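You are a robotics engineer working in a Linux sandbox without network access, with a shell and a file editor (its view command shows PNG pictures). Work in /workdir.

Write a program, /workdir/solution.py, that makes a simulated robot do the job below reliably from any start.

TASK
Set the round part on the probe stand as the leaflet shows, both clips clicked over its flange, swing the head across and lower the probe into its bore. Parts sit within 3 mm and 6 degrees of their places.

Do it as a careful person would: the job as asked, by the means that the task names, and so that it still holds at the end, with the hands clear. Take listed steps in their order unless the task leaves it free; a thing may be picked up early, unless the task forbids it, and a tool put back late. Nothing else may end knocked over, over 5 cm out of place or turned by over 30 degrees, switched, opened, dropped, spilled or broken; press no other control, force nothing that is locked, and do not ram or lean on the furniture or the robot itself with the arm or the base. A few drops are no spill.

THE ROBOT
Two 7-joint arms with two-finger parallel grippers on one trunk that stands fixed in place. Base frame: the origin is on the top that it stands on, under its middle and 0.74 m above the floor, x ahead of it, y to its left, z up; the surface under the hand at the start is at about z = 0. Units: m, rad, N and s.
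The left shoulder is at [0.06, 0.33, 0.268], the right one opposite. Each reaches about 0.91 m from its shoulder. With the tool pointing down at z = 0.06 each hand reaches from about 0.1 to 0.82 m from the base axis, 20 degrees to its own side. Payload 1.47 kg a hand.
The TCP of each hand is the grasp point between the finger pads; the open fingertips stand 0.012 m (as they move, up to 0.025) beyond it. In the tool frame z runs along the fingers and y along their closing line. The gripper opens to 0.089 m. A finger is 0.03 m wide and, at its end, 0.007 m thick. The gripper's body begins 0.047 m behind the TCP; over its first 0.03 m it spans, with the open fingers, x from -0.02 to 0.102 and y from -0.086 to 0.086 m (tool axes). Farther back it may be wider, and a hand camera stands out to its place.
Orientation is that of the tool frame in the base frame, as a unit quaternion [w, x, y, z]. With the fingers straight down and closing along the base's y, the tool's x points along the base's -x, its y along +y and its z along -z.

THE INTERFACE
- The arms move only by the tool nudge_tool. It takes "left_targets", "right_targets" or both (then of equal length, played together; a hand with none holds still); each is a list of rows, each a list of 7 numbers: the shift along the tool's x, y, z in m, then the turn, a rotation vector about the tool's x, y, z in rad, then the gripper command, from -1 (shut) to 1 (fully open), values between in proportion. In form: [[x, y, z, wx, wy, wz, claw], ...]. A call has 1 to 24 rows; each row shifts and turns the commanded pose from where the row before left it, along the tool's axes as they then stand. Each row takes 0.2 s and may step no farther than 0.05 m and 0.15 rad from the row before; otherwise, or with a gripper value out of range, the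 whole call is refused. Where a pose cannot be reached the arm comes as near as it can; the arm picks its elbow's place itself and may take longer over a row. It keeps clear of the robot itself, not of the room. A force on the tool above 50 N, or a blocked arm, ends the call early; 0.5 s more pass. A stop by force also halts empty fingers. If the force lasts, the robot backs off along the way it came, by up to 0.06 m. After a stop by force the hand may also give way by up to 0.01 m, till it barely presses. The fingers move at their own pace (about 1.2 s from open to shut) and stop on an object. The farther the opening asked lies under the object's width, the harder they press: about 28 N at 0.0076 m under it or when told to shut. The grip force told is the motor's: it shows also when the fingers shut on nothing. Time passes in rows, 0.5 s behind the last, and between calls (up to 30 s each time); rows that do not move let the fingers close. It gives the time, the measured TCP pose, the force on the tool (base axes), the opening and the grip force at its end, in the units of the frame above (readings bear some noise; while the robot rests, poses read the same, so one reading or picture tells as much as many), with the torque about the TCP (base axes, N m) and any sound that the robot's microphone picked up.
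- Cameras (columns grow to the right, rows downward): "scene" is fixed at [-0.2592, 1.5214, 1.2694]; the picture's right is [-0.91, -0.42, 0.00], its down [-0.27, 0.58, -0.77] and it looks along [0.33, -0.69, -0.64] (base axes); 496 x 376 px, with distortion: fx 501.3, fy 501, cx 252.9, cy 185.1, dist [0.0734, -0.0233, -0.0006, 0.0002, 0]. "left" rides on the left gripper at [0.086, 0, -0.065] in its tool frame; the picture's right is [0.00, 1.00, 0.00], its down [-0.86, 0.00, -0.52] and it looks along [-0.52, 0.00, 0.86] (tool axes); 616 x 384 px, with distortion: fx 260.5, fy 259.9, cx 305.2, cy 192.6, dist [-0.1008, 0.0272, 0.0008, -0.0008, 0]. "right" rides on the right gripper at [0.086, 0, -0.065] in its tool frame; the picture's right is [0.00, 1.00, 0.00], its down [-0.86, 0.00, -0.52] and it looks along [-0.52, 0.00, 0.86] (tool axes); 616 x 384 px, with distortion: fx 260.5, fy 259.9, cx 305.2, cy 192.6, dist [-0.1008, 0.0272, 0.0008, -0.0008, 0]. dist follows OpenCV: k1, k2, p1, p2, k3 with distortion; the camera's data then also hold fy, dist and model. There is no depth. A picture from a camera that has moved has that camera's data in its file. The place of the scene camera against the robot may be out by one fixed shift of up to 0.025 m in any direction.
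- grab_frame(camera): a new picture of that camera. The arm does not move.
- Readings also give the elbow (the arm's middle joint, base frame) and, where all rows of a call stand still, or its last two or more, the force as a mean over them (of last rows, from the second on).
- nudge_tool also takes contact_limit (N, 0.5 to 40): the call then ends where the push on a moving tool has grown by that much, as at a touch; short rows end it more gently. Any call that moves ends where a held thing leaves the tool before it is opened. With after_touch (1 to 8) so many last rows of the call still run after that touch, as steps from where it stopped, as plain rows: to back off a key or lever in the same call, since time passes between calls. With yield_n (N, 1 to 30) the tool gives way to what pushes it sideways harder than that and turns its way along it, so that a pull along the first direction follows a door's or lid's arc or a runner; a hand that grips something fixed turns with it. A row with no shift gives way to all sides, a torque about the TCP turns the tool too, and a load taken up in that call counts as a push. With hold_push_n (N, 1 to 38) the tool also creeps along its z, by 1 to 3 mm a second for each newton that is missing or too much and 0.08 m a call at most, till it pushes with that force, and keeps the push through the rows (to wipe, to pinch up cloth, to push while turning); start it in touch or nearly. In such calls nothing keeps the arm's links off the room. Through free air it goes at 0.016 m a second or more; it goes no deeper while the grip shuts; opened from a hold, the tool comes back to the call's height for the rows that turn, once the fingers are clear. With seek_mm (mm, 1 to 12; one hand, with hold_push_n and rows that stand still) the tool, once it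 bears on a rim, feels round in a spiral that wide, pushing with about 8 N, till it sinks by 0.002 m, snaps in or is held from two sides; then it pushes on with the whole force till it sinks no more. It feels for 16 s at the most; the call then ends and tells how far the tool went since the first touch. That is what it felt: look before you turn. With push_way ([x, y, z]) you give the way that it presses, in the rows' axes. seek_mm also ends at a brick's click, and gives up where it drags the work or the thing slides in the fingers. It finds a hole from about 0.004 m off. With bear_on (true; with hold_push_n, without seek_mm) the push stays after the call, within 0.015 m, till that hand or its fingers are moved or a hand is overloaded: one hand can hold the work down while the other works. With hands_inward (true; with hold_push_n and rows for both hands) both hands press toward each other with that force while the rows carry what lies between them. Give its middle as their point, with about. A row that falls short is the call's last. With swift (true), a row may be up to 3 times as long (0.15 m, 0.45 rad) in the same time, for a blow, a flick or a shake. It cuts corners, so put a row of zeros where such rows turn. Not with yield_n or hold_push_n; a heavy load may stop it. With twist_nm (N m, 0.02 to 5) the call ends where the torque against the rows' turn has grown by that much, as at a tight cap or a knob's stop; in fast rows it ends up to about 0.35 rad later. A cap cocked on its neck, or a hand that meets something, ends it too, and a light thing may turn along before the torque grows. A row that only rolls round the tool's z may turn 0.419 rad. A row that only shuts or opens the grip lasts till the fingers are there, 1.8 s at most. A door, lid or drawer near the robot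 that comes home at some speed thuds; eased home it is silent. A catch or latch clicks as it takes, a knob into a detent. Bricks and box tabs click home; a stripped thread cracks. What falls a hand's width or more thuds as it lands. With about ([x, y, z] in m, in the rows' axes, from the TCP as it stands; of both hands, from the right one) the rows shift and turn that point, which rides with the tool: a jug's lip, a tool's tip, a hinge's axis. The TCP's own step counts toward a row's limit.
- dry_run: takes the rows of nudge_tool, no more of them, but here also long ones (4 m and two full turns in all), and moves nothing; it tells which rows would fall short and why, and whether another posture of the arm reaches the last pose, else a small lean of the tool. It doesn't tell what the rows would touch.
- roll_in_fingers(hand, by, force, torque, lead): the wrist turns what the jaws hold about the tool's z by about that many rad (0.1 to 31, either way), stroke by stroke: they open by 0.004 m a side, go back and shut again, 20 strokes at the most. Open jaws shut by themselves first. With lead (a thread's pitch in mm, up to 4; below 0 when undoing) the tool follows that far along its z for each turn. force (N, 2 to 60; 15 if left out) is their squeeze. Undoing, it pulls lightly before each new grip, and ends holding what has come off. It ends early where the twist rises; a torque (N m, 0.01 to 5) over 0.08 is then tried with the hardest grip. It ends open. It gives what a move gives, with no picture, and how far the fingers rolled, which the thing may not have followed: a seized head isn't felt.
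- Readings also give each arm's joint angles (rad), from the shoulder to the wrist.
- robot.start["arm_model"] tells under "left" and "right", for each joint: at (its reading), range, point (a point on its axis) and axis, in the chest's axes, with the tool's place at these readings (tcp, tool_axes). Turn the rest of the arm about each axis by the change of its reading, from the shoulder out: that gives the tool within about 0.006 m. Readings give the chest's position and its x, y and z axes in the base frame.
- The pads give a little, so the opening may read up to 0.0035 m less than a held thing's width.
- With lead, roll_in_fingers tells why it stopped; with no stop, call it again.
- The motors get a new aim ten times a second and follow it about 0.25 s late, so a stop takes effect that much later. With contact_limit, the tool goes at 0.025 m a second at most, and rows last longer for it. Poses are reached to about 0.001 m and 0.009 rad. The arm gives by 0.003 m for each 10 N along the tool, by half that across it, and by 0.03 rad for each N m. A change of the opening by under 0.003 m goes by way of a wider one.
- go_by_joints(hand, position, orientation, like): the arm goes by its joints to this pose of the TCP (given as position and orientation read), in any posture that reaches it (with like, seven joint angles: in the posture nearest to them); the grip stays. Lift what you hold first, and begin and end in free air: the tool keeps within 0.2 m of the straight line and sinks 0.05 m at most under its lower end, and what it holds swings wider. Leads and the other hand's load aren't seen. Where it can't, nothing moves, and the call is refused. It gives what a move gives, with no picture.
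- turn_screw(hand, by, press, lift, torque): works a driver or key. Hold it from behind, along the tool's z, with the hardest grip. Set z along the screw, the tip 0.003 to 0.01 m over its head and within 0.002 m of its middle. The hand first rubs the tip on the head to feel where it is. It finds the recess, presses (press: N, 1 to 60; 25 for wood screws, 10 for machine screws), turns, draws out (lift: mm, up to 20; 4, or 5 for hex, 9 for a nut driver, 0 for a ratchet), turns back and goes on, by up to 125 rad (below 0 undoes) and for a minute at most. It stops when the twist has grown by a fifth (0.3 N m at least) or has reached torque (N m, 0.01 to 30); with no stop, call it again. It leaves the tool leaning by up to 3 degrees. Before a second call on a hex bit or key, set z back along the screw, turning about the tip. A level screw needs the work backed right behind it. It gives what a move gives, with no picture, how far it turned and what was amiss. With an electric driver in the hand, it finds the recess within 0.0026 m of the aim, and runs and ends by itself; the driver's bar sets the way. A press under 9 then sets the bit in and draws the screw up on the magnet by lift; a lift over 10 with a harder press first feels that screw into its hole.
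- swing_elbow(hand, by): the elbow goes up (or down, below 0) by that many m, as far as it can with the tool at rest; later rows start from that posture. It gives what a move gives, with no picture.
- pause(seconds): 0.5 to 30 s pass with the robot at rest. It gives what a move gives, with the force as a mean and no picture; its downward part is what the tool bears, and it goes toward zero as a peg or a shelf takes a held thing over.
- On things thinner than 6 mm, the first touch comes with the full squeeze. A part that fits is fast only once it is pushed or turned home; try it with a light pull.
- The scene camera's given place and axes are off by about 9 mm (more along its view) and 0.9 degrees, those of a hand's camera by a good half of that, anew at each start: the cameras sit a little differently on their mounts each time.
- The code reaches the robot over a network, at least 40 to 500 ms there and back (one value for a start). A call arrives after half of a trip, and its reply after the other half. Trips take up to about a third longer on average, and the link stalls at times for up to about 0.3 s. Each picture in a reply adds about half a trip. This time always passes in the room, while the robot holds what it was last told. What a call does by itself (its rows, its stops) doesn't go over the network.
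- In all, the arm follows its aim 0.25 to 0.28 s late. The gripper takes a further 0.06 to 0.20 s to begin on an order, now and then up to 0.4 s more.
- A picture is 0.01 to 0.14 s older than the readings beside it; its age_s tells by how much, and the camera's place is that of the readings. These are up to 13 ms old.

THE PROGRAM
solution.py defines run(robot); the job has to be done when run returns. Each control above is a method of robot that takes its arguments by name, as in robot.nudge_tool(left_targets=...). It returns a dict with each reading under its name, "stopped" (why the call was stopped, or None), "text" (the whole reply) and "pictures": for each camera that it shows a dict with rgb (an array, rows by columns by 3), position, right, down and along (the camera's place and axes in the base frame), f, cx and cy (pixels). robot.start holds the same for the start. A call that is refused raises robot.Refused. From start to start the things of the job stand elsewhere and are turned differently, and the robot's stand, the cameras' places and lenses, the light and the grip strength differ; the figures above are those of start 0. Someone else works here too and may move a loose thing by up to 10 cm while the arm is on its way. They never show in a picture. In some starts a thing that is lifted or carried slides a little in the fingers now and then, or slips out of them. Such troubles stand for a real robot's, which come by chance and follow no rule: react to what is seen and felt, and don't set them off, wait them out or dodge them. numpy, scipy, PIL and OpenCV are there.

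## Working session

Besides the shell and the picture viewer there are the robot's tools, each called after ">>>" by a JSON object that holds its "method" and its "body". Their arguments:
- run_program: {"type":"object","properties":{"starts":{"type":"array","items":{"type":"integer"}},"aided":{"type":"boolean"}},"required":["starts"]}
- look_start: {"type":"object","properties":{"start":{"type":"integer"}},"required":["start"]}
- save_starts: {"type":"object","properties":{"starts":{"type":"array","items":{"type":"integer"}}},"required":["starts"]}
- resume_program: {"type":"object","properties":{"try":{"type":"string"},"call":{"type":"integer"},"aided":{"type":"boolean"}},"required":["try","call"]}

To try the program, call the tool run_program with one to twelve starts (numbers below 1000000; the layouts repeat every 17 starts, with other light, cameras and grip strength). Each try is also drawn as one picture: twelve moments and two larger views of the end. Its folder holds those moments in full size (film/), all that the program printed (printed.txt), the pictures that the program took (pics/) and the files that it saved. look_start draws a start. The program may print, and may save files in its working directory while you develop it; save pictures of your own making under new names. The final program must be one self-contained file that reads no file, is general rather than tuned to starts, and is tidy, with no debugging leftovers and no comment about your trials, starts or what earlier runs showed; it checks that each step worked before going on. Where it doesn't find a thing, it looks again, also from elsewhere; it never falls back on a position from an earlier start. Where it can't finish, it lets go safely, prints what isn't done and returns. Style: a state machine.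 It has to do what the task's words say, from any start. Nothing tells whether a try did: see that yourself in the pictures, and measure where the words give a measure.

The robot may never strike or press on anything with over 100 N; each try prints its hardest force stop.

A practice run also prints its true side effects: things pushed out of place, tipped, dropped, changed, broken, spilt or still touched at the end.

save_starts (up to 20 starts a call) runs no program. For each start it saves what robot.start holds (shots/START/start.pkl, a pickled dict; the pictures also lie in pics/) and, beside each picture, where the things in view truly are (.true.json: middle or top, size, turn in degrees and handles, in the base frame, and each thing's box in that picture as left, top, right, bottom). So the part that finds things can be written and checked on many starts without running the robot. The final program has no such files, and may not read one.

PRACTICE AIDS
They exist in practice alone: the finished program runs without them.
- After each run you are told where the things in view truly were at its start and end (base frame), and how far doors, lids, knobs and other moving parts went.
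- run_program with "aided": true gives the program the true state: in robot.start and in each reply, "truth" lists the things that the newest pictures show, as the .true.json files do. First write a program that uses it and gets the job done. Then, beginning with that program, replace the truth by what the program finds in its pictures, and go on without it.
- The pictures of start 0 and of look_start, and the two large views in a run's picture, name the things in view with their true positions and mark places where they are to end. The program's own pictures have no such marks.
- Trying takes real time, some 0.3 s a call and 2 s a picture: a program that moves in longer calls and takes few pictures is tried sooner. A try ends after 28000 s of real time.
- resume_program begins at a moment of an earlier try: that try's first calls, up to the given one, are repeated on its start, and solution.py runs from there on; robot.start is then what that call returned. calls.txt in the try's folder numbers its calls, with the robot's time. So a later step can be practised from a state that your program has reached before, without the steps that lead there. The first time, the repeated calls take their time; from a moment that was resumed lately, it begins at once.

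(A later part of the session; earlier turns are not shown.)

```bash
cd /workdir; cat src/b_arm.py | head -0; cat src/c_things.py src/i_fitter.py; sed -n 1,400p src/b_arm.py >/dev/null
```

```text
# ---------------------------------------------------------------- the things of the job

@dataclass(eq=False)
class Kind:
    """What a thing of the job looks like and where the fingers take it.  Its z axis is its own upright."""
    name: str
    shape: Shape
    hint: dict = None       # colour: points round the anchor that show it, however the thing is turned
    samples: dict = None    # colour: points of the thing's own frame that show it
    marks: tuple = ()       # flat circles that show from above
    anchor: float = 0.0     # height of a point on the axis; things that may lie any way have one
    waists: tuple = ()      # the pieces that the fingers can take; only the first will do for seating it
    is_round: bool = False
    count: int = 1
    sure: float = 0.5       # look-alikes do not fit the pictures as well as this


@dataclass(eq=False)
class Thing:
    kind: Kind
    pose: np.ndarray
    quality: float = 1.0    # how well it fitted the pictures
    troubles: int = 0       # how often it could not be moved as planned

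    @property
    def middle(self):
        return self.pose[:3, :3] @ self.kind.shape.middle + self.pose[:3, 3]

    def distance(self, points, horizon=0.08):
        return self.kind.shape.distance(self.pose, points, horizon)

    @property
    def is_upright(self):
        return self.pose[2, 2] > np.cos(15 * DEG)

    @property
    def is_sure(self):
        return self.quality > self.kind.sure

    def overlaps(self, other):
        return (other.distance(apply(self.pose, self.kind.shape.core)) < 0).any()


def rings(*rows):
    """Points on circles given as (radius in mm, height in mm, count)."""
    return np.vstack([circle(radius * MM, z * MM, count) for radius, z, count in rows])


def lattice(xs, ys, zs):
    return np.array(list(itertools.product(xs, ys, zs))) * MM


def ball(radius):
    """A middle and six points round it, at a radius in mm."""
    return np.vstack([np.zeros(3), np.eye(3), -np.eye(3)]) * radius * MM


def mark(radius, z, colour, at=(0, 0)):
    return Round((z, z), radius, colour, at)


STAGE_TOP, RECESS_FLOOR, HOLDER_TOP, PEG_LENGTH = 0.040, 0.035, 0.020, 0.012
PIN_HOLES = ((35.6, 0), (-25.2, 25.2), (-25.2, -25.2))
SOCKETS = ((0, 50), (0, -50))
HOLDER_HOLES = ((-29.5, -46), (-29.5, 0), (-29.5, 46), (36.4, -30), (36.4, 30))

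STAND = Kind(
    "stand",
    Shape(Box((-54, -66, 20), (54, 66, 40)), Box((-67, -76, 0), (80, 76, 20)), Box((80, -68, 0), (110, 68, 20)),
          Box((110, -55, 0), (140, 55, 20)), Box((140, -42, 0), (166, 42, 20)), Round((20, 36), 32, at=(122, 0)),
          Round((36, 237), 24, at=(122, 0)), Round((113, 128), 30, at=(122, 0))),
    hint={"pale": rings((13, 35, 8)), "slate": rings((42, 40, 12))},
    samples={"pale": np.vstack([rings((18, 35, 8)), lattice([72], [-62, -35, 35, 62], [20])]),
             "slate": np.vstack([lattice([-48, 48], [-45, -20, 20, 45], [40]), lattice([-25, 25], [-60, 60], [40])]),
             "dark": np.array([(*at, 40) for at in PIN_HOLES + SOCKETS]) * MM},
    marks=(mark(22, 34.8, "pale"), mark(27, 40, "dark"), *(mark(4.6, 40, "dark", at) for at in PIN_HOLES),
           *(mark(6.65, 40, "pale", at) for at in SOCKETS), *(mark(4.4, 40, "dark", at) for at in SOCKETS),
           *(mark(3, 40, "pale", at) for at in itertools.product((-45, 45), (-57, 57)))))

COLUMN, KNOB = shift(0.122, 0, 0), Round((223, 251), 15, "dark", at=(0, 122))
PARKED, ASIDE, ACROSS, STROKE = 0.0, 40 * DEG, 90 * DEG, 0.050
HEAD = Kind(
    "head",
    Shape(Box((-27, -27, 176), (27, 27, 228)), Box((-13, 25, 186), (13, 100, 218)),
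          Box((-70, 96, 183), (24, 146, 224), "pale"), Box((-70, 96, 177), (24, 148, 226)),
          Round((137, 177), 25, at=(-42, 122)), Round((135, 177), 9, at=(0, 122)), Round((112, 135), 3, at=(0, 122)),
          Round((226, 252), 15, at=(0, 122))),
    samples={"pale": lattice([-63, -45, -28], [101, 122, 143], [226]),
             "dark": rings((10, 250, 8)) + KNOB.at, "slate": lattice([-8, 8], [40, 60, 80], [218])},
    marks=(KNOB,))

HOLDER = Kind(
    "holder", Shape(Box((-52, -65, 0), (52, 65, 20), "dark")),
    hint={"dark": rings((20, 20, 6), (45, 20, 12)), "table": rings((95, 0, 12))},
    samples={"dark": lattice([-47, 0, 47], [-60, -20, 20, 60], [20]),
             "table": np.vstack([lattice([-60, 60], [-45, 0, 45], [10]), lattice([-35, 0, 35], [-73, 73], [10])]),
             "pit": np.array([(*at, 20) for at in HOLDER_HOLES]) * MM},
    marks=tuple(mark(5, 20, "dark", at) for at in HOLDER_HOLES), sure=0.3)

GLASS_RING = Round((0, 14), 26, "dark")
GLASS_LOOK = {"dark": rings((24.2, 13, 16)), "glass": rings((8, 14, 4), (17, 14, 8)), "light": rings((36, 7, 8))}
GLASS = Kind("glass insert", Shape(GLASS_RING), GLASS_LOOK, GLASS_LOOK, marks=(mark(22.3, 14, "light"),),
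             waists=(GLASS_RING,), is_round=True)

FLANGE, BOSS = Round((0, 8), 29), Round((8, 24), 18.3, "pale")
PART_LOOK = {"pale": rings((25.5, 8, 12), (14, 24, 8)), "dull": rings((36, 4, 12))}
PART = Kind("round part", Shape(FLANGE, mark(29, 8, "pale"), BOSS), PART_LOOK, PART_LOOK,
            marks=(mark(18.3, 24, "pale"), mark(10, 24, "dark")), waists=(BOSS,), is_round=True)

PIN_BODY = Round((12, 30), 6, "brass")
PIN = Kind("centring pin", Shape(Round((0, 12), 4, "brass"), PIN_BODY, Round((30, 37), (6, 3.5), "brass")),
           hint={"brass": ball(4)},
           samples={"brass": rings((2.5, 1.5, 4), (2.5, 7, 3), (4.5, 14, 5), (4.5, 21, 5), (4.5, 29, 5), (2, 35.5, 4))},
           anchor=0.021, waists=(PIN_BODY,), is_round=True, count=3)

SHANK, CAP = Round((12, 30), 6.25, "steel"), Round((33, 48), 8, "red")
CLIP = Kind("clip", Shape(Round((0, 12), 4, "steel"), SHANK, Box((-6, -6, 30), (27, 6, 33), "red"), CAP),
            hint={"red": ball(6)},
            samples={"red": np.vstack([rings((6.5, 35, 6), (6.5, 46.5, 6)), lattice([13, 19, 25], [-4.5, 4.5], [31.5])]),
                     "other": rings((2.5, 1.5, 3), (2.5, 7, 3), (4.5, 14, 4), (4.5, 22, 4))},
            anchor=0.040, waists=(CAP, SHANK), count=2, sure=0.38)


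@dataclass(eq=False)
class Seat:
    """A place for a thing to go."""
    name: str
    kind: Kind
    pose: np.ndarray
    depth: float = 0.0      # how far above its place the thing may meet a rim
    drop: float = 0.0       # how much of that depth it may slide down by itself
    any_spin: bool = True
    clicks: bool = False
    thing: Thing = None     # what has been seen to sit in it

    def nearest(self, pose):
        """The seat's pose, spun like the given one where the spin is free."""
        return self.pose @ turn(2, heading((inverse(self.pose) @ pose)[:3, 0]) * self.any_spin)

    def is_met_by(self, pose, aside=2 * MM, spin=4 * DEG):
        off = difference(self.nearest(pose), pose)
        return length(off[:2]) < aside and abs(off[2]) < 2.5 * MM and length(off[3:5]) < 5 * DEG and abs(off[5]) < spin

    def is_taken_by(self, thing):
        return thing.distance(apply(self.pose, [[0, 0, self.depth + 5 * MM]]))[0] < 3 * MM


def holes_of(holder, kind):
    return [Seat("the holder", kind, holder.pose @ shift(x * MM, y * MM, HOLDER_TOP - PEG_LENGTH), PEG_LENGTH, 6 * MM)
            for x, y in HOLDER_HOLES]


def leaflet(stand):
    """The seats on the stand, in the order in which the leaflet fills them."""
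    def on_stage(at, z):
        return stand @ shift(at[0] * MM, at[1] * MM, z)

    floor = STAGE_TOP - PEG_LENGTH
    return [Seat("the glass insert", GLASS, on_stage((0, 0), RECESS_FLOOR), STAGE_TOP - RECESS_FLOOR, 4 * MM),
            *(Seat(f"centring pin {k + 1}", PIN, on_stage(at, floor), PEG_LENGTH, 6 * MM) for k, at in enumerate(PIN_HOLES)),
            Seat("the round part", PART, on_stage((0, 0), RECESS_FLOOR + 0.014), 0.016),
            *(Seat(f"the {side} clip", CLIP, on_stage(at, floor) @ turn(2, heading(-np.array(at))), PEG_LENGTH, any_spin=False, clicks=True)
              for side, at in zip(("left", "right"), SOCKETS))]


# ---------------------------------------------------------------- handling

class Fitter:
    """Takes hold of things and puts them into seats, checking by sight, touch and sound."""

    TOUCH, PUSH, DRAG = 4.0, 8.0, 13.0      # forces: a first contact, pressing home, and the most for anything that slides

    def __init__(self, pilot, lookout):
        self.pilot, self.lookout, self.arm, self.world = pilot, lookout, pilot.arm, pilot.world
        self.thing = None       # what the fingers hold
        self.in_hand = None     # its pose in the tool's frame
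        self.as_seen = None     # that pose as the hand camera makes it out
        self.access = None      # how the hand came to where it works now
        self.attempt = None     # the last access that it set out for
        self.width = 0.0

    @property
    def held_pose(self):
        return self.arm.pose @ self.in_hand

    @property
    def has_hold(self):
        return -4 * MM < self.arm.gap - self.width < 2 * MM

    def check_hold(self):
        if not self.has_hold:
            raise Setback(f"the {self.thing.kind.name} has left the fingers")

    def loaded_hand(self):
        """The hand with what it holds, as spheres."""
        shape = self.thing.kind.shape
        return np.vstack([hand_spheres(self.arm.gap), np.insert(apply(self.in_hand, shape.core[::2]), 3, 0.4 * shape.reach, 1)])

    def take(self, thing, access):
        """Close the fingers on a thing."""
        self.attempt = access
        self.arm.grip(access.opening)
        self.pilot.travel(access.joints, hand_spheres(access.opening))
        if is_gone(thing, [self.lookout.snap()]):
            raise Setback(f"the {thing.kind.name} has been moved")
        self.access, self.width = access, access.width
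        self.arm.slide(access.grip, 0.01, contact_limit=self.TOUCH)
        lag = (access.grip - self.arm.pose)[:3, 3]
        if length(lag) > 2.5 * MM:
            raise Setback(f"the fingers touched something on their way to the {thing.kind.name}")
        if length(lag) > 0.6 * MM:
            self.arm.slide(shift(0.7 * lag) @ self.arm.aim, contact_limit=self.TOUCH)
        self.arm.grip(0)
        if not self.has_hold:
            raise Setback(f"the fingers did not close on the {thing.kind.name}")

    def withdraw(self):
        """Leave the place of the last grip the way the hand came."""
        lift, done = self.access.lift, self.arm.aim[:3, 3] - self.access.grip[:3, 3]
        if not self.arm.slide(shift(lift * max(1 - done @ lift / (lift @ lift), 0)) @ self.arm.aim, contact_limit=self.DRAG):
            raise Setback("the hand is caught, or has lost its load")
        self.access = None

    def let_go(self):
        """Open the fingers where they are and leave."""
        self.arm.grip(self.access.opening)
        self.thing = None
        self.withdraw()

    def pick(self, thing, access):
        self.take(thing, access)
        self.thing, self.in_hand = thing, inverse(access.hold)
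        self.in_hand[[0, 2], 3] += difference(self.arm.pose, access.grip)[[0, 2]]
        self.as_seen = self.see_load(self.in_hand)
        self.world.things.remove(thing)
        self.withdraw()
        self.check_hold()

    def see_load(self, guess):
        """The held thing's pose in the tool's frame, by the hand camera.  If it has slid, then most likely downward."""
        kind, picture, pose = self.thing.kind, self.lookout.snap(), self.arm.pose @ guess
        closing, down = guess[1, :3], -pose[2, :3]
        down = down - (down @ closing) * closing
        play = block_diag(np.array([down * 4, np.cross(down, closing) * 1.5, closing * 0.5]) * MM,
                          np.outer([4 * DEG, 0, 0], closing))
        near, far = (fit(kind, pose, [picture], reaches, play, tethered=True)
                     for reaches in ((3, 2, 2, 1.5), (12, 8, 5, 3, 2, 1.5)))
        return inverse(self.arm.pose) @ (far if picture.support(kind, far) > picture.support(kind, near) + 0.15 else near)

    def note_slide(self):
        """Look whether the thing sits in the fingers as it did, and take note if it does not."""
        seen, core = self.see_load(self.as_seen), self.thing.kind.shape.core
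        if length(apply(seen, core) - apply(self.as_seen, core)).max() > 2 * MM:
            self.in_hand, self.as_seen = seen @ inverse(self.as_seen) @ self.in_hand, seen

    def access_with_load(self, seat):
        poses = turn(2, SPINS if seat.any_spin else [0])[:, None] @ inverse(self.in_hand)
        holds = Holds(seat.kind, self.width, poses, np.zeros(1), np.zeros(1))
        access = accesses_to(seat, self.pilot, self.world, holds).best()
        return access and replace(access, hold=inverse(self.in_hand))

    def adapted(self, seat, access):
        """The access for the thing as it now sits in the fingers; if it has tipped too far, it goes in as it is."""
        goal, foot = access.grip @ inverse(access.hold), seat.kind.shape.pieces[0].vertices.mean(0)
        grip = goal @ inverse(self.in_hand)
        if length(difference(grip, access.grip)[3:]) > 5 * DEG:
            other = self.access_with_load(seat)
            if other:
                return other
            grip = shift(apply(goal, foot) - apply(access.grip @ self.in_hand, foot)) @ access.grip
        return replace(access, grip=grip, hold=inverse(self.in_hand))

    def carry(self, seat, access):
        """Bring the held thing over its seat; gives the access that fits it there."""
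        for _ in range(3):
            joints = access.joints
            self.pilot.travel(joints, self.loaded_hand())
            self.check_hold()
            self.note_slide()
            access = self.adapted(seat, access)
            if access.joints is joints:
                return access
        raise Setback(f"the {seat.kind.name} keeps sliding in the fingers")

    def put(self, seat, planned):
        """Set the held thing into a seat and let go of it."""
        self.attempt = planned
        self.access = self.carry(seat, self.access_with_load(seat) or planned)
        grip, lift = self.access.grip, self.access.lift
        drop = (grip @ self.in_hand)[2, 3] - seat.pose[2, 3]
        if seat.clicks:
            self.arm.last_sound = None
        self.arm.slide(shift(lift) @ grip, contact_limit=self.TOUCH)
        if self.arm.slide(shift(lift * (seat.depth - drop + 5 * MM) / lift[2]) @ grip, contact_limit=self.TOUCH):
            lag = (self.arm.aim - self.arm.pose)[:2, 3].clip(-MM, MM)
            self.arm.slide(shift(*lag, -2.5 * MM) @ grip, 0.004, contact_limit=self.TOUCH)
        self.check_hold()
        if seat.depth:
            self.work_in(seat, min(drop + (4 if seat.clicks else 2) * MM, seat.depth - 1.75 * MM))
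        if seat.clicks:
            self.click_home()
        self.thing.pose = shift(0, 0, seat.pose[2, 3] - self.held_pose[2, 3]) @ self.held_pose
        self.world.things.append(self.thing)
        self.let_go()

    def work_in(self, seat, highest):
        """A thing that stands too high, on a rim, is pressed and then felt into its hole."""
        for force, options in ((6.0, {}), (self.PUSH, {"seek_mm": 4})):
            if self.held_pose[2, 3] > seat.pose[2, 3] + highest and not (seat.clicks and self.has_clicked):
                self.arm.press(force, **options)
        self.check_hold()
        if seat.kind.anchor and self.held_pose[2, 3] > seat.pose[2, 3] + max(highest, seat.depth - 4 * MM):
            raise Setback(f"the {seat.kind.name} does not go into its hole")

    @property
    def has_clicked(self):
        return self.arm.last_sound == "snap"

    def click_home(self):
        """Press the clip down, harder each time, until it is heard to snap in."""
        for force in (5.0, self.PUSH, self.DRAG):
            if not self.has_clicked:
                self.arm.press(force)
        if not self.has_clicked:
            raise Setback("the clip does not click home")

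    def set_down(self):
        """With nowhere to take it, lower the held thing until it rests on what is under it."""
        over = self.arm.aim
        self.arm.slide(shift(0, 0, -lowest(over, self.loaded_hand()) - 0.01) @ over, contact_limit=self.TOUCH)
        self.arm.grip(self.width + 8 * MM)
        self.thing = None
        self.arm.slide(over, contact_limit=self.DRAG)

    def lead(self, thing, waist, way, play):
        """Take a thing from above and lead it, without lifting it, through some poses or as far as it goes."""
        self.take(thing, access_from_above(self.pilot, thing, waist, way[::4], play))
        hold = inverse(thing.pose) @ self.arm.pose
        self.arm.follow(way[1:] @ hold, contact_limit=self.DRAG)
        self.access = replace(self.access, grip=self.arm.pose)
        thing.pose = self.arm.pose @ inverse(hold)
        self.let_go()
```

```bash
cd /workdir; for s in 85 81 82 76; do echo == $s; ./lg 038_start$s | grep '^#' | grep -v STATE | cut -c1-170 | tail -n +71 | grep -v '# load'; done
```

```text
== 85
# clip q0.64 mid [371.7 215.4 6.9] tilt 86.6 axis 159 x -111/-3
# plan the holder [304. 370.] 4.4 lean 7 80 width 16.0 lift [ 0. 0. 45.] at [-51.9 -0. 29. ]
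# height -1.8 -> -1.8 lim 2.0 off [ 0.2 -0.2]
# clip q0.57 mid [294.8 368. 32. ] tilt 0.0 axis 0 x -165/0
# plan the right clip [263. 468.] 1.9 lean 10 10 width 16.0 lift [ 0. 0. 45.] at [-7. -0. 60.4]
# height 0.0 -> 0.0 lim 4.0 off [0.5 0.3]
# SETBACK the right clip has sprung out again
# clip q0.54 mid [262.9 477.6 52. ] tilt 0.0 axis 0 x 89/0
# plan the right clip [263. 468.] 1.4 lean 0 0 width 16.0 lift [ 0. 0. 45.] at [ 0. 0. 61.]
# height 0.1 -> 0.1 lim 4.0 off [0.5 0.1]
# check the right clip 0.58 [0.4 0. 0. 0. 0. 0.1]
# review centring pin 1 0.0 [-0.1 0.3 0. 0. 0. -0. ]
# review centring pin 2 0.58 [ 0. 0.7 0. 0. 0. -0. ]
# review centring pin 3 0.48 [ 0.2 0.6 0. 0. 0. -0. ]
# review the round part 0.62 [ 0.1 -0.2 0.1 -1.5 -1.1 -0. ]
# review the left clip 0.57 [-0.1 -0.1 0. 0. 0. 2.4]
# review the right clip 0.5 [ 0.9 0.4 0. 0. 0. -0.5]
# centring pin q0.63 mid [299. 518.2 46.5] tilt 0.0 axis 0 x -75/0
# check centring pin 1 0.47 [-0.1 0.4 0. 0. 0. 0. ]
# head 0.86 [-0.2 -0. ] now [91. 0.5]
# head 0.86 [90.1 -0.5] now [90.1 50.3]
# head 0.8 [ 90.1 -49.8] now [90.1 49.8]
== 81
# SETBACK the arm stopped on its way (stopped (left hand): the held thing left the tool; the commanded pose is now the measured one)
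# cam [ 0.2 -2.9 -1.5 1.5 -4.9 5.8] stand [263.8 518.2 0. ]
# clip q0.73 mid [150.5 667.6 7.7] tilt 88.7 axis -35 x 55/-6
# holder q0.74 mid [257.8 332.6 10. ] tilt 0.0 axis 0 x -3/0
# clip q0.67 mid [151. 667.6 7.6] tilt 88.6 axis -35 x 55/-6
# plan the table [ 99. 639.] 1.4 lean 1 1 width 12.5 lift [ 0. 0. 45.] at [-9. 0. 20.4]
# clip q0.66 mid [120.7 625.1 7.1] tilt 88.4 axis -57 x 33/-4
# plan the holder [231. 380.] 4.6 lean 8 80 width 16.0 lift [ 0. 0. 45.] at [-51.9 0. 29. ]
# height 8.7 -> -2.2 lim 2.0 off [ 0.1 -0.3]
# clip q0.59 mid [225.9 372.6 32. ] tilt 0.0 axis 0 x -124/0
# plan the right clip [264. 468.] 2.0 lean 20 20 width 16.0 lift [ 0. 0. 45.] at [13.9 -0. 60.1]
# height 9.8 -> -0.2 lim 4.0 off [ 0. -0.6]
# check the right clip 0.52 [ 0.1 -0.1 0. 0. 0. 0.1]
# review centring pin 1 0.47 [-0.2 0.1 0. 0. 0. 0. ]
# review centring pin 2 0.57 [ 0.1 -0.2 0. 0. 0. 0. ]
# review centring pin 3 0.0 [ 0.3 0.3 0. 0. 0. -0. ]
# review the round part 0.62 [-0.2 0.1 -0.1 -1.8 -0.9 -0. ]
# review the left clip 0.59 [ 0.1 0.1 0. 0. 0. -1.4]
# review the right clip 0.57 [ 0.7 0.2 0. 0. 0. -0.1]
# centring pin q0.69 mid [239.2 493.2 46.5] tilt 0.0 axis 0 x -43/0
# check centring pin 3 0.57 [0.4 0.2 0. 0. 0. 0. ]
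# head 0.85 [-0.3 0.2] now [91. 0.]
# head 0.83 [90. 0.2] now [89.8 49.6]
# head 0.79 [ 89.9 -49.6] now [89.9 49.6]
== 82
# check the right clip 0.52 [ 0.1 -0. 0. 0. 0. -0.5]
# review centring pin 1 0.51 [-0.3 0.2 0. 0. 0. -0. ]
# review centring pin 2 0.53 [ 0.2 0.2 0. 0. 0. -0. ]
# review centring pin 3 0.6 [ 0.5 -0.1 0. 0. 0. 0. ]
# review the round part 0.58 [-0.1 -0. -0.3 1.7 -0.6 0. ]
# review the left clip 0.63 [ 0.8 -0.2 0. 0. 0. -1.4]
# review the right clip 0.58 [-0. 0.6 0. 0. 0. -0.8]
# head 0.81 [-0.1 0.5] now [91.4 0.1]
# head 0.85 [90.1 0.2] now [90. 49.7]
# head 0.86 [ 90. -50.4] now [90. 50.4]
== 76
# holder q0.71 mid [269.3 440.1 10. ] tilt 0.0 axis 0 x 0/0
# clip q0.61 mid [155.2 504.7 16.4] tilt 88.0 axis 71 x 166/67
# plan the holder [240. 440.] 4.5 lean 8 80 width 16.0 lift [-0. 0. 45.] at [-51.9 0. 29. ]
# height -2.1 -> -2.1 lim 2.0 off [ 0.5 -0.2]
# clip q0.56 mid [243.3 431.2 32. ] tilt 0.0 axis 0 x -71/0
# plan the right clip [265. 568.] 2.2 lean 10 10 width 16.0 lift [ 0. 0. 45.] at [ 4. 0. 61.9]
# SETBACK the arm stopped on its way (stopped (left hand): the held thing left the tool; the commanded pose is now the measured one)
# cam [ 3.7 -2. 5.8 2.5 1.3 -5.6] stand [265.3 618. 0. ]
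# clip q0.60 mid [274.4 444.9 30.2] tilt 49.9 axis -28 x -33/-50
# holder q0.71 mid [269.4 440.1 10. ] tilt 0.0 axis 0 x -0/0
# clip q0.53 mid [275.3 446.2 30. ] tilt 50.5 axis -38 x -40/-51
# plan the right clip [265. 568.] 1.8 lean 41 10 width 16.0 lift [-0. -0. 45.] at [-7. -0. 60.4]
# height 12.0 -> -0.4 lim 4.0 off [-1.3 1. ]
# check the right clip 0.53 [-0.1 0.1 -0. 0. 0. -0.7]
# review centring pin 1 0.5 [ 0.2 0.2 0. 0. 0. -0. ]
# review centring pin 2 0.58 [0. 0.4 0. 0. 0. 0. ]
# review centring pin 3 0.0 [ 0.2 0.1 -0. 0. 0. 0. ]
# review the round part 0.63 [ 1. -0.8 0.1 -0.7 -0.3 -0. ]
# review the left clip 0.55 [-0.1 -0.5 0. 0. 0. 0.3]
# review the right clip 0.56 [ 0.4 0.1 0. 0. 0. -0.4]
# centring pin q0.63 mid [239.9 593. 46.5] tilt 0.0 axis 0 x -81/0
# check centring pin 3 0.51 [-0.2 0. 0. 0. 0. 0. ]
# head 0.82 [-0.1 0.8] now [90.9 -0.5]
# head 0.82 [89.9 0.6] now [89.7 49.2]
# head 0.77 [ 89.6 -49.9] now [89.6 49.9]
```

```bash
cd /workdir; cat src/b_arm.py | tail -n +132 | head -1; sed -n '/^class Arm/,$p' src/b_arm.py; ls src; grep -n "^class \|^def " src/*.py | head -100
```

```text
        return room
a_geom.py
b_arm.py
c_things.py
d_world.py
e_motion.py
f_vision.py
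g_lookout.py
h_grasp.py
i_fitter.py
j_job.py
src/a_geom.py:23:class Setback(Exception):
src/a_geom.py:27:class NoWay(Setback):
src/a_geom.py:33:def turn(axis, angle):
src/a_geom.py:44:def shift(*offset):
src/a_geom.py:52:def motion(step):
src/a_geom.py:60:def inverse(pose):
src/a_geom.py:64:def difference(start, end):
src/a_geom.py:70:def apply(pose, points):
src/a_geom.py:78:def length(vectors):
src/a_geom.py:82:def extent(points):
src/a_geom.py:88:def wrap(angle):
src/a_geom.py:92:def heading(vector):
src/a_geom.py:96:def ramp(values, zero, one):
src/a_geom.py:100:def circle(radius, z=0.0, count=32):
src/a_geom.py:107:class Box:
src/a_geom.py:120:class Round:
src/a_geom.py:135:class Shape:
src/a_geom.py:158:def spheres(*chains):
src/a_geom.py:165:def lowest(poses, body):
src/b_arm.py:25:def fingertip(gap):
src/b_arm.py:30:def finger_spheres(gap, fine=False):
src/b_arm.py:45:def hand_spheres(gap):
src/b_arm.py:49:class Kinematics:
src/c_things.py:6:class Kind:
src/c_things.py:21:class Thing:
src/c_things.py:46:def rings(*rows):
src/c_things.py:51:def lattice(xs, ys, zs):
src/c_things.py:55:def ball(radius):
src/c_things.py:60:def mark(radius, z, colour, at=(0, 0)):
src/c_things.py:127:class Seat:
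src/c_things.py:150:def holes_of(holder, kind):
src/c_things.py:155:def leaflet(stand):
src/d_world.py:5:class Clutter:
src/d_world.py:54:class World:
src/e_motion.py:5:class Arm:
src/e_motion.py:89:class Pilot:
src/e_motion.py:178:class Route:
src/f_vision.py:5:class Camera:
src/f_vision.py:44:class Picture:
src/f_vision.py:164:def likeness(samples, poses, pictures):
src/f_vision.py:170:def agreed_likeness(samples, poses, pictures):
src/f_vision.py:180:def looseness(kind):
src/f_vision.py:186:def fit(kind, pose, pictures, reaches=(3, 2, 1.5), play=None, calibrate=False, tethered=False):
src/f_vision.py:215:def calibrated(pose, near, far):
src/f_vision.py:223:def settled(kind, pose, pictures):
src/f_vision.py:236:def rated(kind, pose, pictures):
src/f_vision.py:247:def is_gone(thing, pictures):
src/f_vision.py:252:def attitudes(kind, anyhow):
src/f_vision.py:267:def likely_poses(kind, pictures, centre, radius, anyhow):
src/f_vision.py:283:def guesses(kind, rough, pictures, anyhow):
src/f_vision.py:319:def find(kind, pictures, centre, radius, known=(), anyhow=False):
src/f_vision.py:330:def find_head(column, pictures):
src/g_lookout.py:3:class Lookout:
src/h_grasp.py:10:class Holds:
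src/h_grasp.py:24:def pinches(kind, waist, frames, steepest):
src/h_grasp.py:40:def holds_round(thing, waist, steepest):
src/h_grasp.py:47:def all_holds(thing):
src/h_grasp.py:58:class Access:
src/h_grasp.py:68:class Accesses:
src/h_grasp.py:170:def accesses_to(seat, pilot, world, holds):
src/h_grasp.py:176:class Transfer:
src/h_grasp.py:183:def best_transfer(picks, puts, goal, limit):
src/h_grasp.py:202:class Planner:
src/h_grasp.py:285:def access_from_above(pilot, thing, waist, way, play):
src/i_fitter.py:5:class Fitter:
src/j_job.py:5:class Job:
src/j_job.py:380:def run(robot):
```

```bash
cd /workdir; for s in 85 76; do echo == $s; W=330 ./lg 038_start$s | grep -B22 -A3 'sprung out' | cut -c1-330; done
```

```text
== 85
# STATE pick call 498
499 t889.7 nudge1 [0. 0. 0.] c-0.46 -> [316.9 365.5 119.7] F [0.0, 0.7, -0.1] gap 23.5 0.0
500 t891.2 go -> [306.9 370.8 113.5] F [0.6, 0.2, 0.3] gap 23.5 0.0 [-1.1 -0.7 0.9 2.8 0.6 1.1 2.7]
501 PIC v112
502 t894.7 nudge10 [-7.8 0. 44.3] c-0.46 {lim4.0} -> [307.2 370.9 68.7] F [0.0, -0.2, -0.3] gap 23.5 0.1
503 t896.3 nudge1 [0. 0. 0.] c-1.00 -> [307.3 371. 68.8] F [0.0, 0.2, 0.4] gap 16.2 27.4
504 PIC v113
# load [-0.6 0.1 0.6] [-0. -0. 0.]
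505 t899.5 nudge7 [ 7.8 0. -44.3] c-1.00 {lim13.0} -> [307.6 370.1 113.3] F [-0.3, -0.1, -0.8] gap 16.2 27.6
# STATE put call 505
506 t900.8 go -> [306.6 374. 119.2] F [-0.2, -0.4, -0.7] gap 16.2 27.4 [-1.1 -0.7 0.9 2.7 0.6 1.2 2.7]
507 t902.4 go -> [288.1 410.6 121.8] F [-0.2, 0.5, -0.2] gap 16.2 27.9 [-0.7 -0.6 0.5 2.9 0.2 1. 2.1]
508 t904.3 go -> [263.2 464.2 133.2] F [-0.7, -0.1, 0.3] gap 16.2 28.2 [-0.4 -0.8 -0.1 3. -0.3 0.9 1.3]
509 PIC v114
# load [-0.8 -0.4 0.3] [ 0. -0.2 0. ]
510 t905.8 nudge2 [ 0. 0. -0.] c-1.00 {lim4.0} -> [263.4 464.2 133.4] F [0.3, -1.0, 0.2] gap 16.2 27.9
511 t907.9 nudge5 [-4.9 -0. 27.6] c-1.00 {lim4.0} -> [263.7 463.9 105.6] F [1.5, -0.6, -0.4] gap 16.2 27.9
512 t910.5 nudge11 [-2.8 -0.3 19.3] c-1.00 {lim4.0} -> [263.9 464.8 88.8] F [1.9, 0.2, 0.6] gap 16.2 27.6 heard: snap stopped in row 9 touch
# height 0.0 -> 0.0 lim 4.0 off [0.5 0.3]
513 t911.9 nudge1 [0. 0. 0.] c-0.50 -> [263. 465.1 89.7] F [0.1, -0.6, 0.8] gap 21.5 0.0 heard: pop
514 t914.7 nudge7 [ 7.9 0.1 -44.3] c-0.50 {lim13.0} -> [263.2 465.3 134.5] F [-0.4, -0.3, -0.5] gap 21.5 0.2
# STATE check call 514
# SETBACK the right clip has sprung out again
# STATE recover call 514
# STATE choose call 514
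# STATE inspect call 514
== 76
343 t559.8 go -> [ 69.8 592.3 73.3] F [-0.3, 0.2, 0.3] gap 24.0 0.0 [-0.9 -0.7 -0.8 3. -0.8 0.7 -2.6]
344 PIC v079
345 t562.9 nudge10 [ 5.1 -0. 44.7] c-0.46 {lim4.0} -> [ 70.1 592.7 29.2] F [-0.5, -0.5, -0.5] gap 24.0 0.1
346 t564.0 nudge1 [0. 0. 0.] c-1.00 -> [ 70.1 592.7 29.3] F [-0.3, -0.9, 0.4] gap 16.0 27.7
347 PIC v080
# load [ 0. -0.1 -0.1] [ 0. -0.2 -0. ]
348 t567.0 nudge7 [ -5.1 0. -44.7] c-1.00 {lim13.0} -> [ 69.8 593. 74.1] F [0.1, -0.3, -0.2] gap 16.0 27.6
# STATE put call 348
349 t568.9 go -> [ 69.8 593.2 133.3] F [-0.5, 0.3, -0.6] gap 16.0 27.0 [-0.9 -0.9 -0.7 2.9 -0.6 0.9 -2.6]
350 t570.6 go -> [ 99.3 603.8 109.7] F [-0.1, 0.0, -0.7] gap 16.0 28.5 [-1.3 -0.4 -0.4 2.8 0.3 0.9 -2.7]
351 t572.5 go -> [207. 678.9 154.1] F [-0.1, 0.3, -1.6] gap 16.0 28.1 [-1.6 0. -0.2 2.5 1.2 1.3 -2.8]
352 t573.5 go -> [245.5 669.2 129.1] F [0.1, 0.3, 0.2] gap 16.0 27.7 [-1.9 0.3 0.1 2.5 1.3 1.4 -2.8]
353 PIC v081
# load [-1.6 0. 0.3] [ 0. 0.5 -0. ]
354 t574.7 nudge2 [ 0. -0. -0.] c-1.00 {lim4.0} -> [245.4 669. 129. ] F [0.2, 0.5, -0.8] gap 16.0 28.2
355 t576.6 nudge5 [-27.6 -0. 4.9] c-1.00 {lim4.0} -> [245.6 669.2 101.4] F [0.8, -0.1, -1.2] gap 16.0 27.3
356 t579.0 nudge11 [-19.2 -0.1 3.1] c-1.00 {lim4.0} -> [245. 669.5 85.3] F [-0.2, -0.2, 0.3] gap 16.0 27.7 stopped in row 9 touch
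# height 1.0 -> 1.0 lim 4.0 off [-0.3 0.2]
357 t581.2 nudge8 [0. 0. 0.] c-1.00 {'hold_push_n': 5.0, } -> [244.4 669.4 84.4] F [-2.6, -1.7, 4.3] gap 16.0 28.1 heard: snap
358 t582.8 nudge1 [0. 0. 0.] c-0.50 -> [244.4 669.4 84.2] F [0.3, 0.3, 0.5] gap 21.4 0.0 heard: pop
359 t585.5 nudge7 [44.2 0.1 -7.6] c-0.50 {lim13.0} -> [245.6 668.8 127.7] F [-0.2, 0.9, -0.5] gap 21.4 0.1
# STATE check call 359
# SETBACK the left clip has sprung out again
# STATE recover call 359
# STATE choose call 359
# STATE inspect call 359
```

```bash
cd /workdir; cat src/e_motion.py
```

```text
# ---------------------------------------------------------------- moving

class Arm:
    """One arm as the interface offers it."""

    def __init__(self, robot, side):
        self.robot, self.side, self.reply = robot, side, robot.start
        self.kinematics = Kinematics(robot.start["arm_model"][side], robot.start["chest position"])
        self.aim, self.opening = self.pose, FULL_GAP
        self.last_sound = None      # a clip snaps as it takes and pops as it lets go

    def receive(self, reply):
        self.reply = reply
        for sound in re.findall(r"\b(snap|pop)\b", "".join(re.findall("heard:.*", reply["text"]))):
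            self.last_sound = sound

    def reading(self, name):
        return np.array(self.reply[f"{self.side}_{name}"])

    @property
    def pose(self):
        pose = shift(self.reading("position"))
        pose[:3, :3] = Rotation.from_quat(np.roll(self.reading("orientation"), -1)).as_matrix()
        return pose

    @property
    def joints(self):
        return self.reading("joint angles")

    @property
    def gap(self):
        return float(self.reading("finger_gap"))

    def jump(self, joints):
        """Go to a posture by the joints; tells whether the controller took the move."""
        pose = self.kinematics.frames(joints)[0, 6]
        try:
            self.receive(self.robot.go_by_joints(
                hand=self.side, position=pose[:3, 3].tolist(), like=joints.tolist(),
                orientation=np.roll(Rotation.from_matrix(pose[:3, :3]).as_quat(), 1).tolist()))
        except self.robot.Refused:
            return False
        self.aim = pose
        if self.reply["stopped"]:
            self.aim = self.pose
            raise Setback(f"the arm stopped on its way ({self.reply['stopped']})")
        return True

    def nudge(self, steps, **options):
        """Play up to 24 rows; tells whether they ran to their end."""
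        claw = min(2 * self.opening / FULL_GAP - 1, 1.0)
        rows = [[*map(float, step), float(claw)] for step in steps]
        try:
            self.receive(self.robot.nudge_tool(**{f"{self.side}_targets": rows}, **options))
        except self.robot.Refused as refusal:
            raise Setback(f"the arm would not move ({refusal})") from None
        for step in steps:
            self.aim = self.aim @ motion(step)
        miss = difference(self.aim, self.pose)
        ended_early = (self.reply["stopped"] or "out of reach" in self.reply["text"]
                       or length(miss[:3]) > 8 * MM or length(miss[3:]) > 0.06)
        if ended_early or options.keys() - {"contact_limit"}:
            self.aim = self.pose
        return not ended_early

    def follow(self, poses, **options):
        """Go through some poses, one a row; tells whether the last was reached."""
        steps = list(map(difference, [self.aim, *poses], poses))
        return all(self.nudge(steps[k:k + 24], **options) for k in range(0, len(steps), 24))

    def slide(self, pose, pace=0.015, **options):
        """Go straight to a pose by at most pace a row, slowing down toward it; tells whether it was reached."""
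        whole = difference(self.aim, pose)
        count = int(2 * max(length(whole[:3]) / pace, length(whole[3:]) / min(6 * pace, 0.14))) + 2
        return self.follow(self.aim @ motion(whole * (1 - np.linspace(1, 0, count + 1)[1:, None] ** 2)), **options)

    def press(self, force, **options):
        """Push straight down until the force is there."""
        self.nudge(np.zeros((8, 6)), hold_push_n=force, push_way=(-self.aim[2, :3]).tolist(), **options)

    def grip(self, opening):
        if opening != self.opening:
            self.opening = opening
            self.nudge(np.zeros((1, 6)))


class Pilot:
    """Takes the arm through the known world without touching anything."""

    def __init__(self, arm, world):
        self.arm, self.kinematics, self.world = arm, arm.kinematics, world
        self.random = np.random.default_rng(0)

    def link_rooms(self, frames, hand):
        """The links' room in the world, and the robot's room to itself (2 x N)."""
        centres, radii = self.kinematics.link_spheres(frames)
        centres, radii = centres[:, self.kinematics.owner > 1], radii[self.kinematics.owner > 1]
        return (np.minimum(self.world.room_round(centres, radii), (centres[..., 2] - radii).min(1)),
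                self.kinematics.self_room(frames, hand))

    def rooms(self, joints, hand):
        """The hand's room among the things and over the table, and the links' two rooms (N x 4)."""
        frames = self.kinematics.frames(joints)
        return np.stack([self.world.clearance(frames[:, 6], hand), lowest(frames[:, 6], hand),
                         *self.link_rooms(frames, hand)], 1)

    def is_natural(self, joints):
        """Postures with the elbow up and not far back: only these does the controller take as they are given."""
        return ((np.abs(joints[:, 2]) < 1.7) & (joints[:, 1] > -0.9) & (joints[:, 1] < 1.2)
                & (self.kinematics.slack(joints) > 0.04))

    def postures(self, pose, hand):
        """The postures that reach a pose with the links clear, and how awkward each is."""
        joints = self.kinematics.postures(pose)
        joints = joints[self.is_natural(joints)]
        if len(joints) == 0:
            return joints, np.zeros(0)
        frames = self.kinematics.frames(joints)
        in_world, own = self.link_rooms(frames, hand)
        room = np.minimum(in_world - 0.012, 5 * own)
        cost = (2 * (0.565 - frames[:, 2, 2, 3]) + 0.004 / (np.clip(room, 0, 0.04) + 0.004) + 1.5 * ramp(own, 0.012, 0)
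                + 0.08 / np.minimum(self.kinematics.slack(joints), 0.5) + 0.1 * joints[:, 2] ** 2
                + 0.04 / (np.minimum(np.abs(joints[:, 5]), 0.5) + 0.02) + 3.5 * ramp(np.abs(joints[:, 4]), 1.3, 2.2) - 0.3)
        return joints[room > 0], cost[room > 0]

    def posture(self, poses, hand):
        """The best posture at the first pose from which the arm can slide through the others: (cost, joints) or None.

        A posture near the present one is preferred, the more so with a load.
        """
        onward = totals = None
        for pose in poses[::-1]:
            joints, costs = self.postures(pose, hand)
            if len(joints) == 0:
                return None
            costs = costs / len(poses)
            if onward is not None:
                change = np.abs(joints[:, None] - onward).max(2)
                costs += (totals + np.where(change < 0.6, change / len(poses), np.inf)).min(1)
            onward, totals = joints, costs
        totals += (0.02 if self.arm.opening else 0.08) * np.square(onward - self.arm.joints).sum(1)
        return (totals.min(), onward[totals.argmin()]) if np.isfinite(totals.min()) else None

    def take_leg(self, stop):
        """Go to a posture by the joints or, where that is refused, by short rows.  Long legs would not keep to the line."""
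        change = np.abs(self.arm.joints - stop).max()
        if change > 1.1:
            return False
        poses = self.kinematics.frames(np.linspace(self.arm.joints, stop, 25))[:, 6]
        tool = poses[:, :3, 3]
        strays = length(tool - np.linspace(tool[0], tool[-1], 25)).max() > 0.14
        if not strays and tool[:, 2].min() > min(tool[0, 2], tool[-1, 2]) - 0.03 and self.arm.jump(stop):
            return True
        if change > 0.5:
            return False
        if not self.arm.follow(poses[2::2], contact_limit=10):
            raise NoWay("the arm is held up on its route")
        return True

    def travel(self, goal, hand):
        """Go to a posture leg by leg, each checked again from where the arm truly is."""
        route = Route(self, goal, hand)
        for _ in range(90):
            stop = route.stops[0]
            if not self.take_leg(stop):
                route.stops.insert(0, (self.arm.joints + stop) / 2)
                continue
            route.stops.pop(0)
            if not route.stops:
                return
            if np.abs(self.arm.joints - stop).max() > 0.04 and not route.goes_on_from(self.arm.joints):
                route = Route(self, goal, hand)
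        raise NoWay("the arm does not keep to its route")


class Route:
    """Stops from the arm's posture to a goal: a tree of clear legs grows from each end until the two meet.

    The four kinds of room (see Pilot.rooms) each have a berth.  Near an end that is tighter, less will do.
    """

    BERTHS, WIDENING = np.array([0.016, 0.047, 0.028, 0.003]), np.array([0.08, 0.25, 0.08, 0.02])
    LEVERS, STEP = np.array([0.6, 0.6, 0.5, 0.5, 0.3, 0.3, 0.15]), 0.012

    def __init__(self, pilot, goal, hand):
        self.pilot, self.hand, self.ends = pilot, hand, np.array([pilot.arm.joints, goal])
        self.least, self.haste = pilot.rooms(self.ends, hand) - MM, 1.0
        self.nodes, self.parents, self.sides = self.ends, np.array([-1, -1]), np.array([0, 1])
        path = self.ends if self.are_open(self.ends[:1], self.ends[1:])[0] else self.search()
        path = self.shortened(self.shortened(path[::-1])[::-1])
        self.stops = list((path if pilot.arm.opening else self.tightened(path))[1:])

    def span(self, starts, ends):
        return length((starts - ends) * self.LEVERS)

    def tool_points(self, joints):
        return self.pilot.kinematics.frames(joints.reshape(-1, 7))[:, 6, :3, 3].reshape(joints.shape[:-1] + (3,))

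    def effort(self, starts, ends):
        """How long legs are, the more so where they run high."""
        tool = self.tool_points(np.linspace(starts, ends, 5))
        steps = length(np.diff(tool, axis=0)) + self.span(starts, ends) / 8
        return (steps * (1 + 5 * (tool[1:, ..., 2] + tool[:-1, ..., 2]))).sum(0)

    def is_clear(self, joints, tolerance):
        away = self.haste * self.span(joints[:, None], self.ends)[..., None]
        need = np.maximum(self.least + self.WIDENING * away, np.minimum(self.least + 0.4 * away, 0)).min(1)
        return (self.pilot.rooms(joints, self.hand) > np.minimum(need, self.BERTHS) - tolerance).all(1)

    def advance(self, starts, targets, tolerance=0.0):
        """How far each straight leg stays clear."""
        reached, going = starts.copy(), np.arange(len(starts))
        while len(going):
            here, there = reached[going, None], targets[going, None]
            shares = np.minimum(np.arange(1, 9) * self.STEP / (self.span(here, there) + 1e-9), 1)
            joints = here + shares[..., None] * (there - here)
            count = self.is_clear(joints.reshape(-1, 7), tolerance).reshape(-1, 8).cumprod(1).sum(1)
            reached[going[count > 0]] = joints[count > 0, count[count > 0] - 1]
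            going = going[(count == 8) & (shares[:, -1] < 1)]
        return reached

    def are_open(self, starts, targets, tolerance=0.0):
        return self.span(self.advance(starts, targets, tolerance), targets) < 1e-6

    def goes_on_from(self, joints):
        return self.are_open(joints[None], self.stops[0][None], 3 * MM)[0]

    def ways_out(self, joints):
        """Postures like this one with the tool drawn back, upward or both."""
        pose, found = self.pilot.kinematics.frames(joints)[0, 6], [joints]
        for back, up in ((0.05, 0), (0.1, 0), (0, 0.06), (0.06, 0.06), (0, 0.15), (0.1, 0.12), (0, 0.28), (0.1, 0.22)):
            options = self.pilot.kinematics.postures(shift(0, 0, up) @ pose @ shift(0, 0, -back))
            if len(options):
                found.append(options[np.square(options - joints).sum(1).argmin()])
        return np.array(found)

    def samples(self, side, spread):
        """Postures round one tree, some of them toward the other."""
        random, own, other = self.pilot.random, self.nodes[self.sides == side], self.nodes[self.sides != side]
        along = random.uniform(-1, 0.7, (80, 1)).clip(0)
        joints = random.choice(own, 80) * (1 - along) + random.choice(other, 80) * along
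        return joints + random.normal(size=joints.shape) * random.uniform(0.1, 1, along.shape) * spread

    def grow(self, side, targets):
        """Extend one tree toward the targets; gives the node that comes nearest to each."""
        own = np.flatnonzero(self.sides == side)
        nearest = own[self.span(targets[:, None], self.nodes[own]).argmin(1)]
        reached = self.advance(self.nodes[nearest], targets)
        moved = self.span(reached, self.nodes[nearest]) > 0
        self.parents = np.concatenate([self.parents, nearest[moved]])
        self.sides = np.concatenate([self.sides, np.full(moved.sum(), side)])
        nearest[moved] = len(self.nodes) + np.arange(moved.sum())
        self.nodes = np.vstack([self.nodes, reached[moved]])
        return nearest

    def branch(self, node):
        """The postures from a node's root to it."""
        return [] if node < 0 else self.branch(self.parents[node]) + [self.nodes[node]]

    def search(self):
        """Low ways are tried first, the more patiently with a load: the ceiling rises as the search goes on."""
        floor, rise = max(self.tool_points(self.ends)[:, 2].max() + 0.02, 0.16), 0.03 if self.pilot.arm.opening else 0.004
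        for k in range(160):
            side, self.haste = k % 2, np.interp(k, (40, 100), (1, 0.25))
            ceiling = min(floor + rise * k, 0.55)
            targets = self.ways_out(self.ends[side]) if k % 10 < 2 else self.samples(side, min(0.2 + 0.03 * k, 0.9))
            targets = targets[self.pilot.is_natural(targets) & (self.tool_points(targets)[:, 2] < ceiling)]
            tips = self.grow(side, np.vstack([self.ends[side], targets[:24]]))
            paths = [np.array(self.branch(a)[:-1] + self.branch(b)[::-1])
                     for a, b in zip(tips, self.grow(1 - side, self.nodes[tips]))
                     if self.span(self.nodes[a], self.nodes[b]) < 1e-6]
            if paths:
                return min(paths, key=lambda path: self.effort(path[:-1], path[1:]).sum())[::1 - 2 * side]
        raise NoWay("no clear way for the arm")

    def shortened(self, path):
        """The path with each leg led as far along it as is clear."""
        points = np.vstack([np.linspace(a, b, 4)[:-1] for a, b in zip(path, path[1:])] + [path[-1:]])
        kept = [0]
        while kept[-1] < len(points) - 1:
            later = points[kept[-1] + 1:]
            is_open = self.are_open(np.tile(points[kept[-1]], (len(later), 1)), later)
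            kept.append(kept[-1] + 1 + np.flatnonzero(is_open).max(initial=0))
        return points[kept]

    def tightened(self, path):
        """The path with its stops moved about until it is short and low, as is fit for carrying a thing."""
        path = np.vstack([np.linspace(a, b, int(np.abs(a - b).max()) + 2)[:-1] for a, b in zip(path, path[1:])] + [path[-1:]])
        for spread, k in itertools.product(np.geomspace(0.25, 0.06, 8), range(1, len(path) - 1)):
            pull = self.pilot.random.uniform(-0.5, 1, (120, 1)).clip(0) * ((path[k - 1] + path[k + 1]) / 2 - path[k])
            stops = np.vstack([path[k], path[k] + pull + self.pilot.random.normal(size=(120, 7)) * spread])
            before, after = (np.tile(path[k + step], (len(stops), 1)) for step in (-1, 1))
            gains = self.effort(before, stops) + self.effort(stops, after)
            gains = (gains[0] - gains) * self.pilot.is_natural(stops)
            good = np.argsort(-gains)[:(gains > 0.01).sum()]
            good = good[self.is_clear(stops[good], 0.0)][:6] if len(good) else good
            good = good[self.are_open(stops[good], before[good]) & self.are_open(stops[good], after[good])]
            if len(good):
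                path[k] = stops[good[0]]
        return path
```

```bash
cd /workdir; for d in runs/03[0-8]*; do echo "$d: $(grep -o '^[0-9]* .*heard: [a-z, ]*' $d/log.txt 2>/dev/null| sed 's/ t[0-9].*heard: /:/; s/  */ /g' | tr '\n' ';' | sed 's/stopped in row//g')"; done
```

```text
runs/030_start42: 
runs/031_start42: 
runs/032_start13: 
runs/033_start34: 
runs/034_start51: 
runs/034_start52: 340:click;495:snap;583:snap  ;639:click  ;
runs/034_start53: 
runs/034_start54: 355:snap;452:snap;507:click;
runs/034_start58: 284:click;361:snap  ;443:snap  ;482:click  ;
runs/034_start60: 318:snap  ;319:pop;347:snap  ;455:snap  ;491:click;
runs/035_start51: 
runs/036_start53: 446:snap;626:snap  ;688:click  ;
runs/037_start56: 407:snap;498:snap;552:click  ;
runs/037_start62: 311:snap  ;400:snap;434:click;
runs/037_start63: 375:snap;419:pop;420:snap;512:snap;650:click  ;
runs/037_start64: 
runs/037_start65: 
runs/037_start66: 310:thud stopped ;418:click;531:snap;613:snap;674:click  ;
runs/037_start67: 310:snap;394:snap  ;472:click;
runs/037_start68: 
runs/038_start76: 357:snap;358:pop;380:snap;382:pop;389:snap  ;562:snap  ;624:click  ;
runs/038_start81: 132:click;443:snap;638:snap;702:click  ;
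runs/038_start82: 406:snap  ;468:pop;469:snap;567:snap;622:click  ;
runs/038_start85: 412:snap;512:snap  ;513:pop;530:snap;532:pop;537:snap  ;619:click;
```

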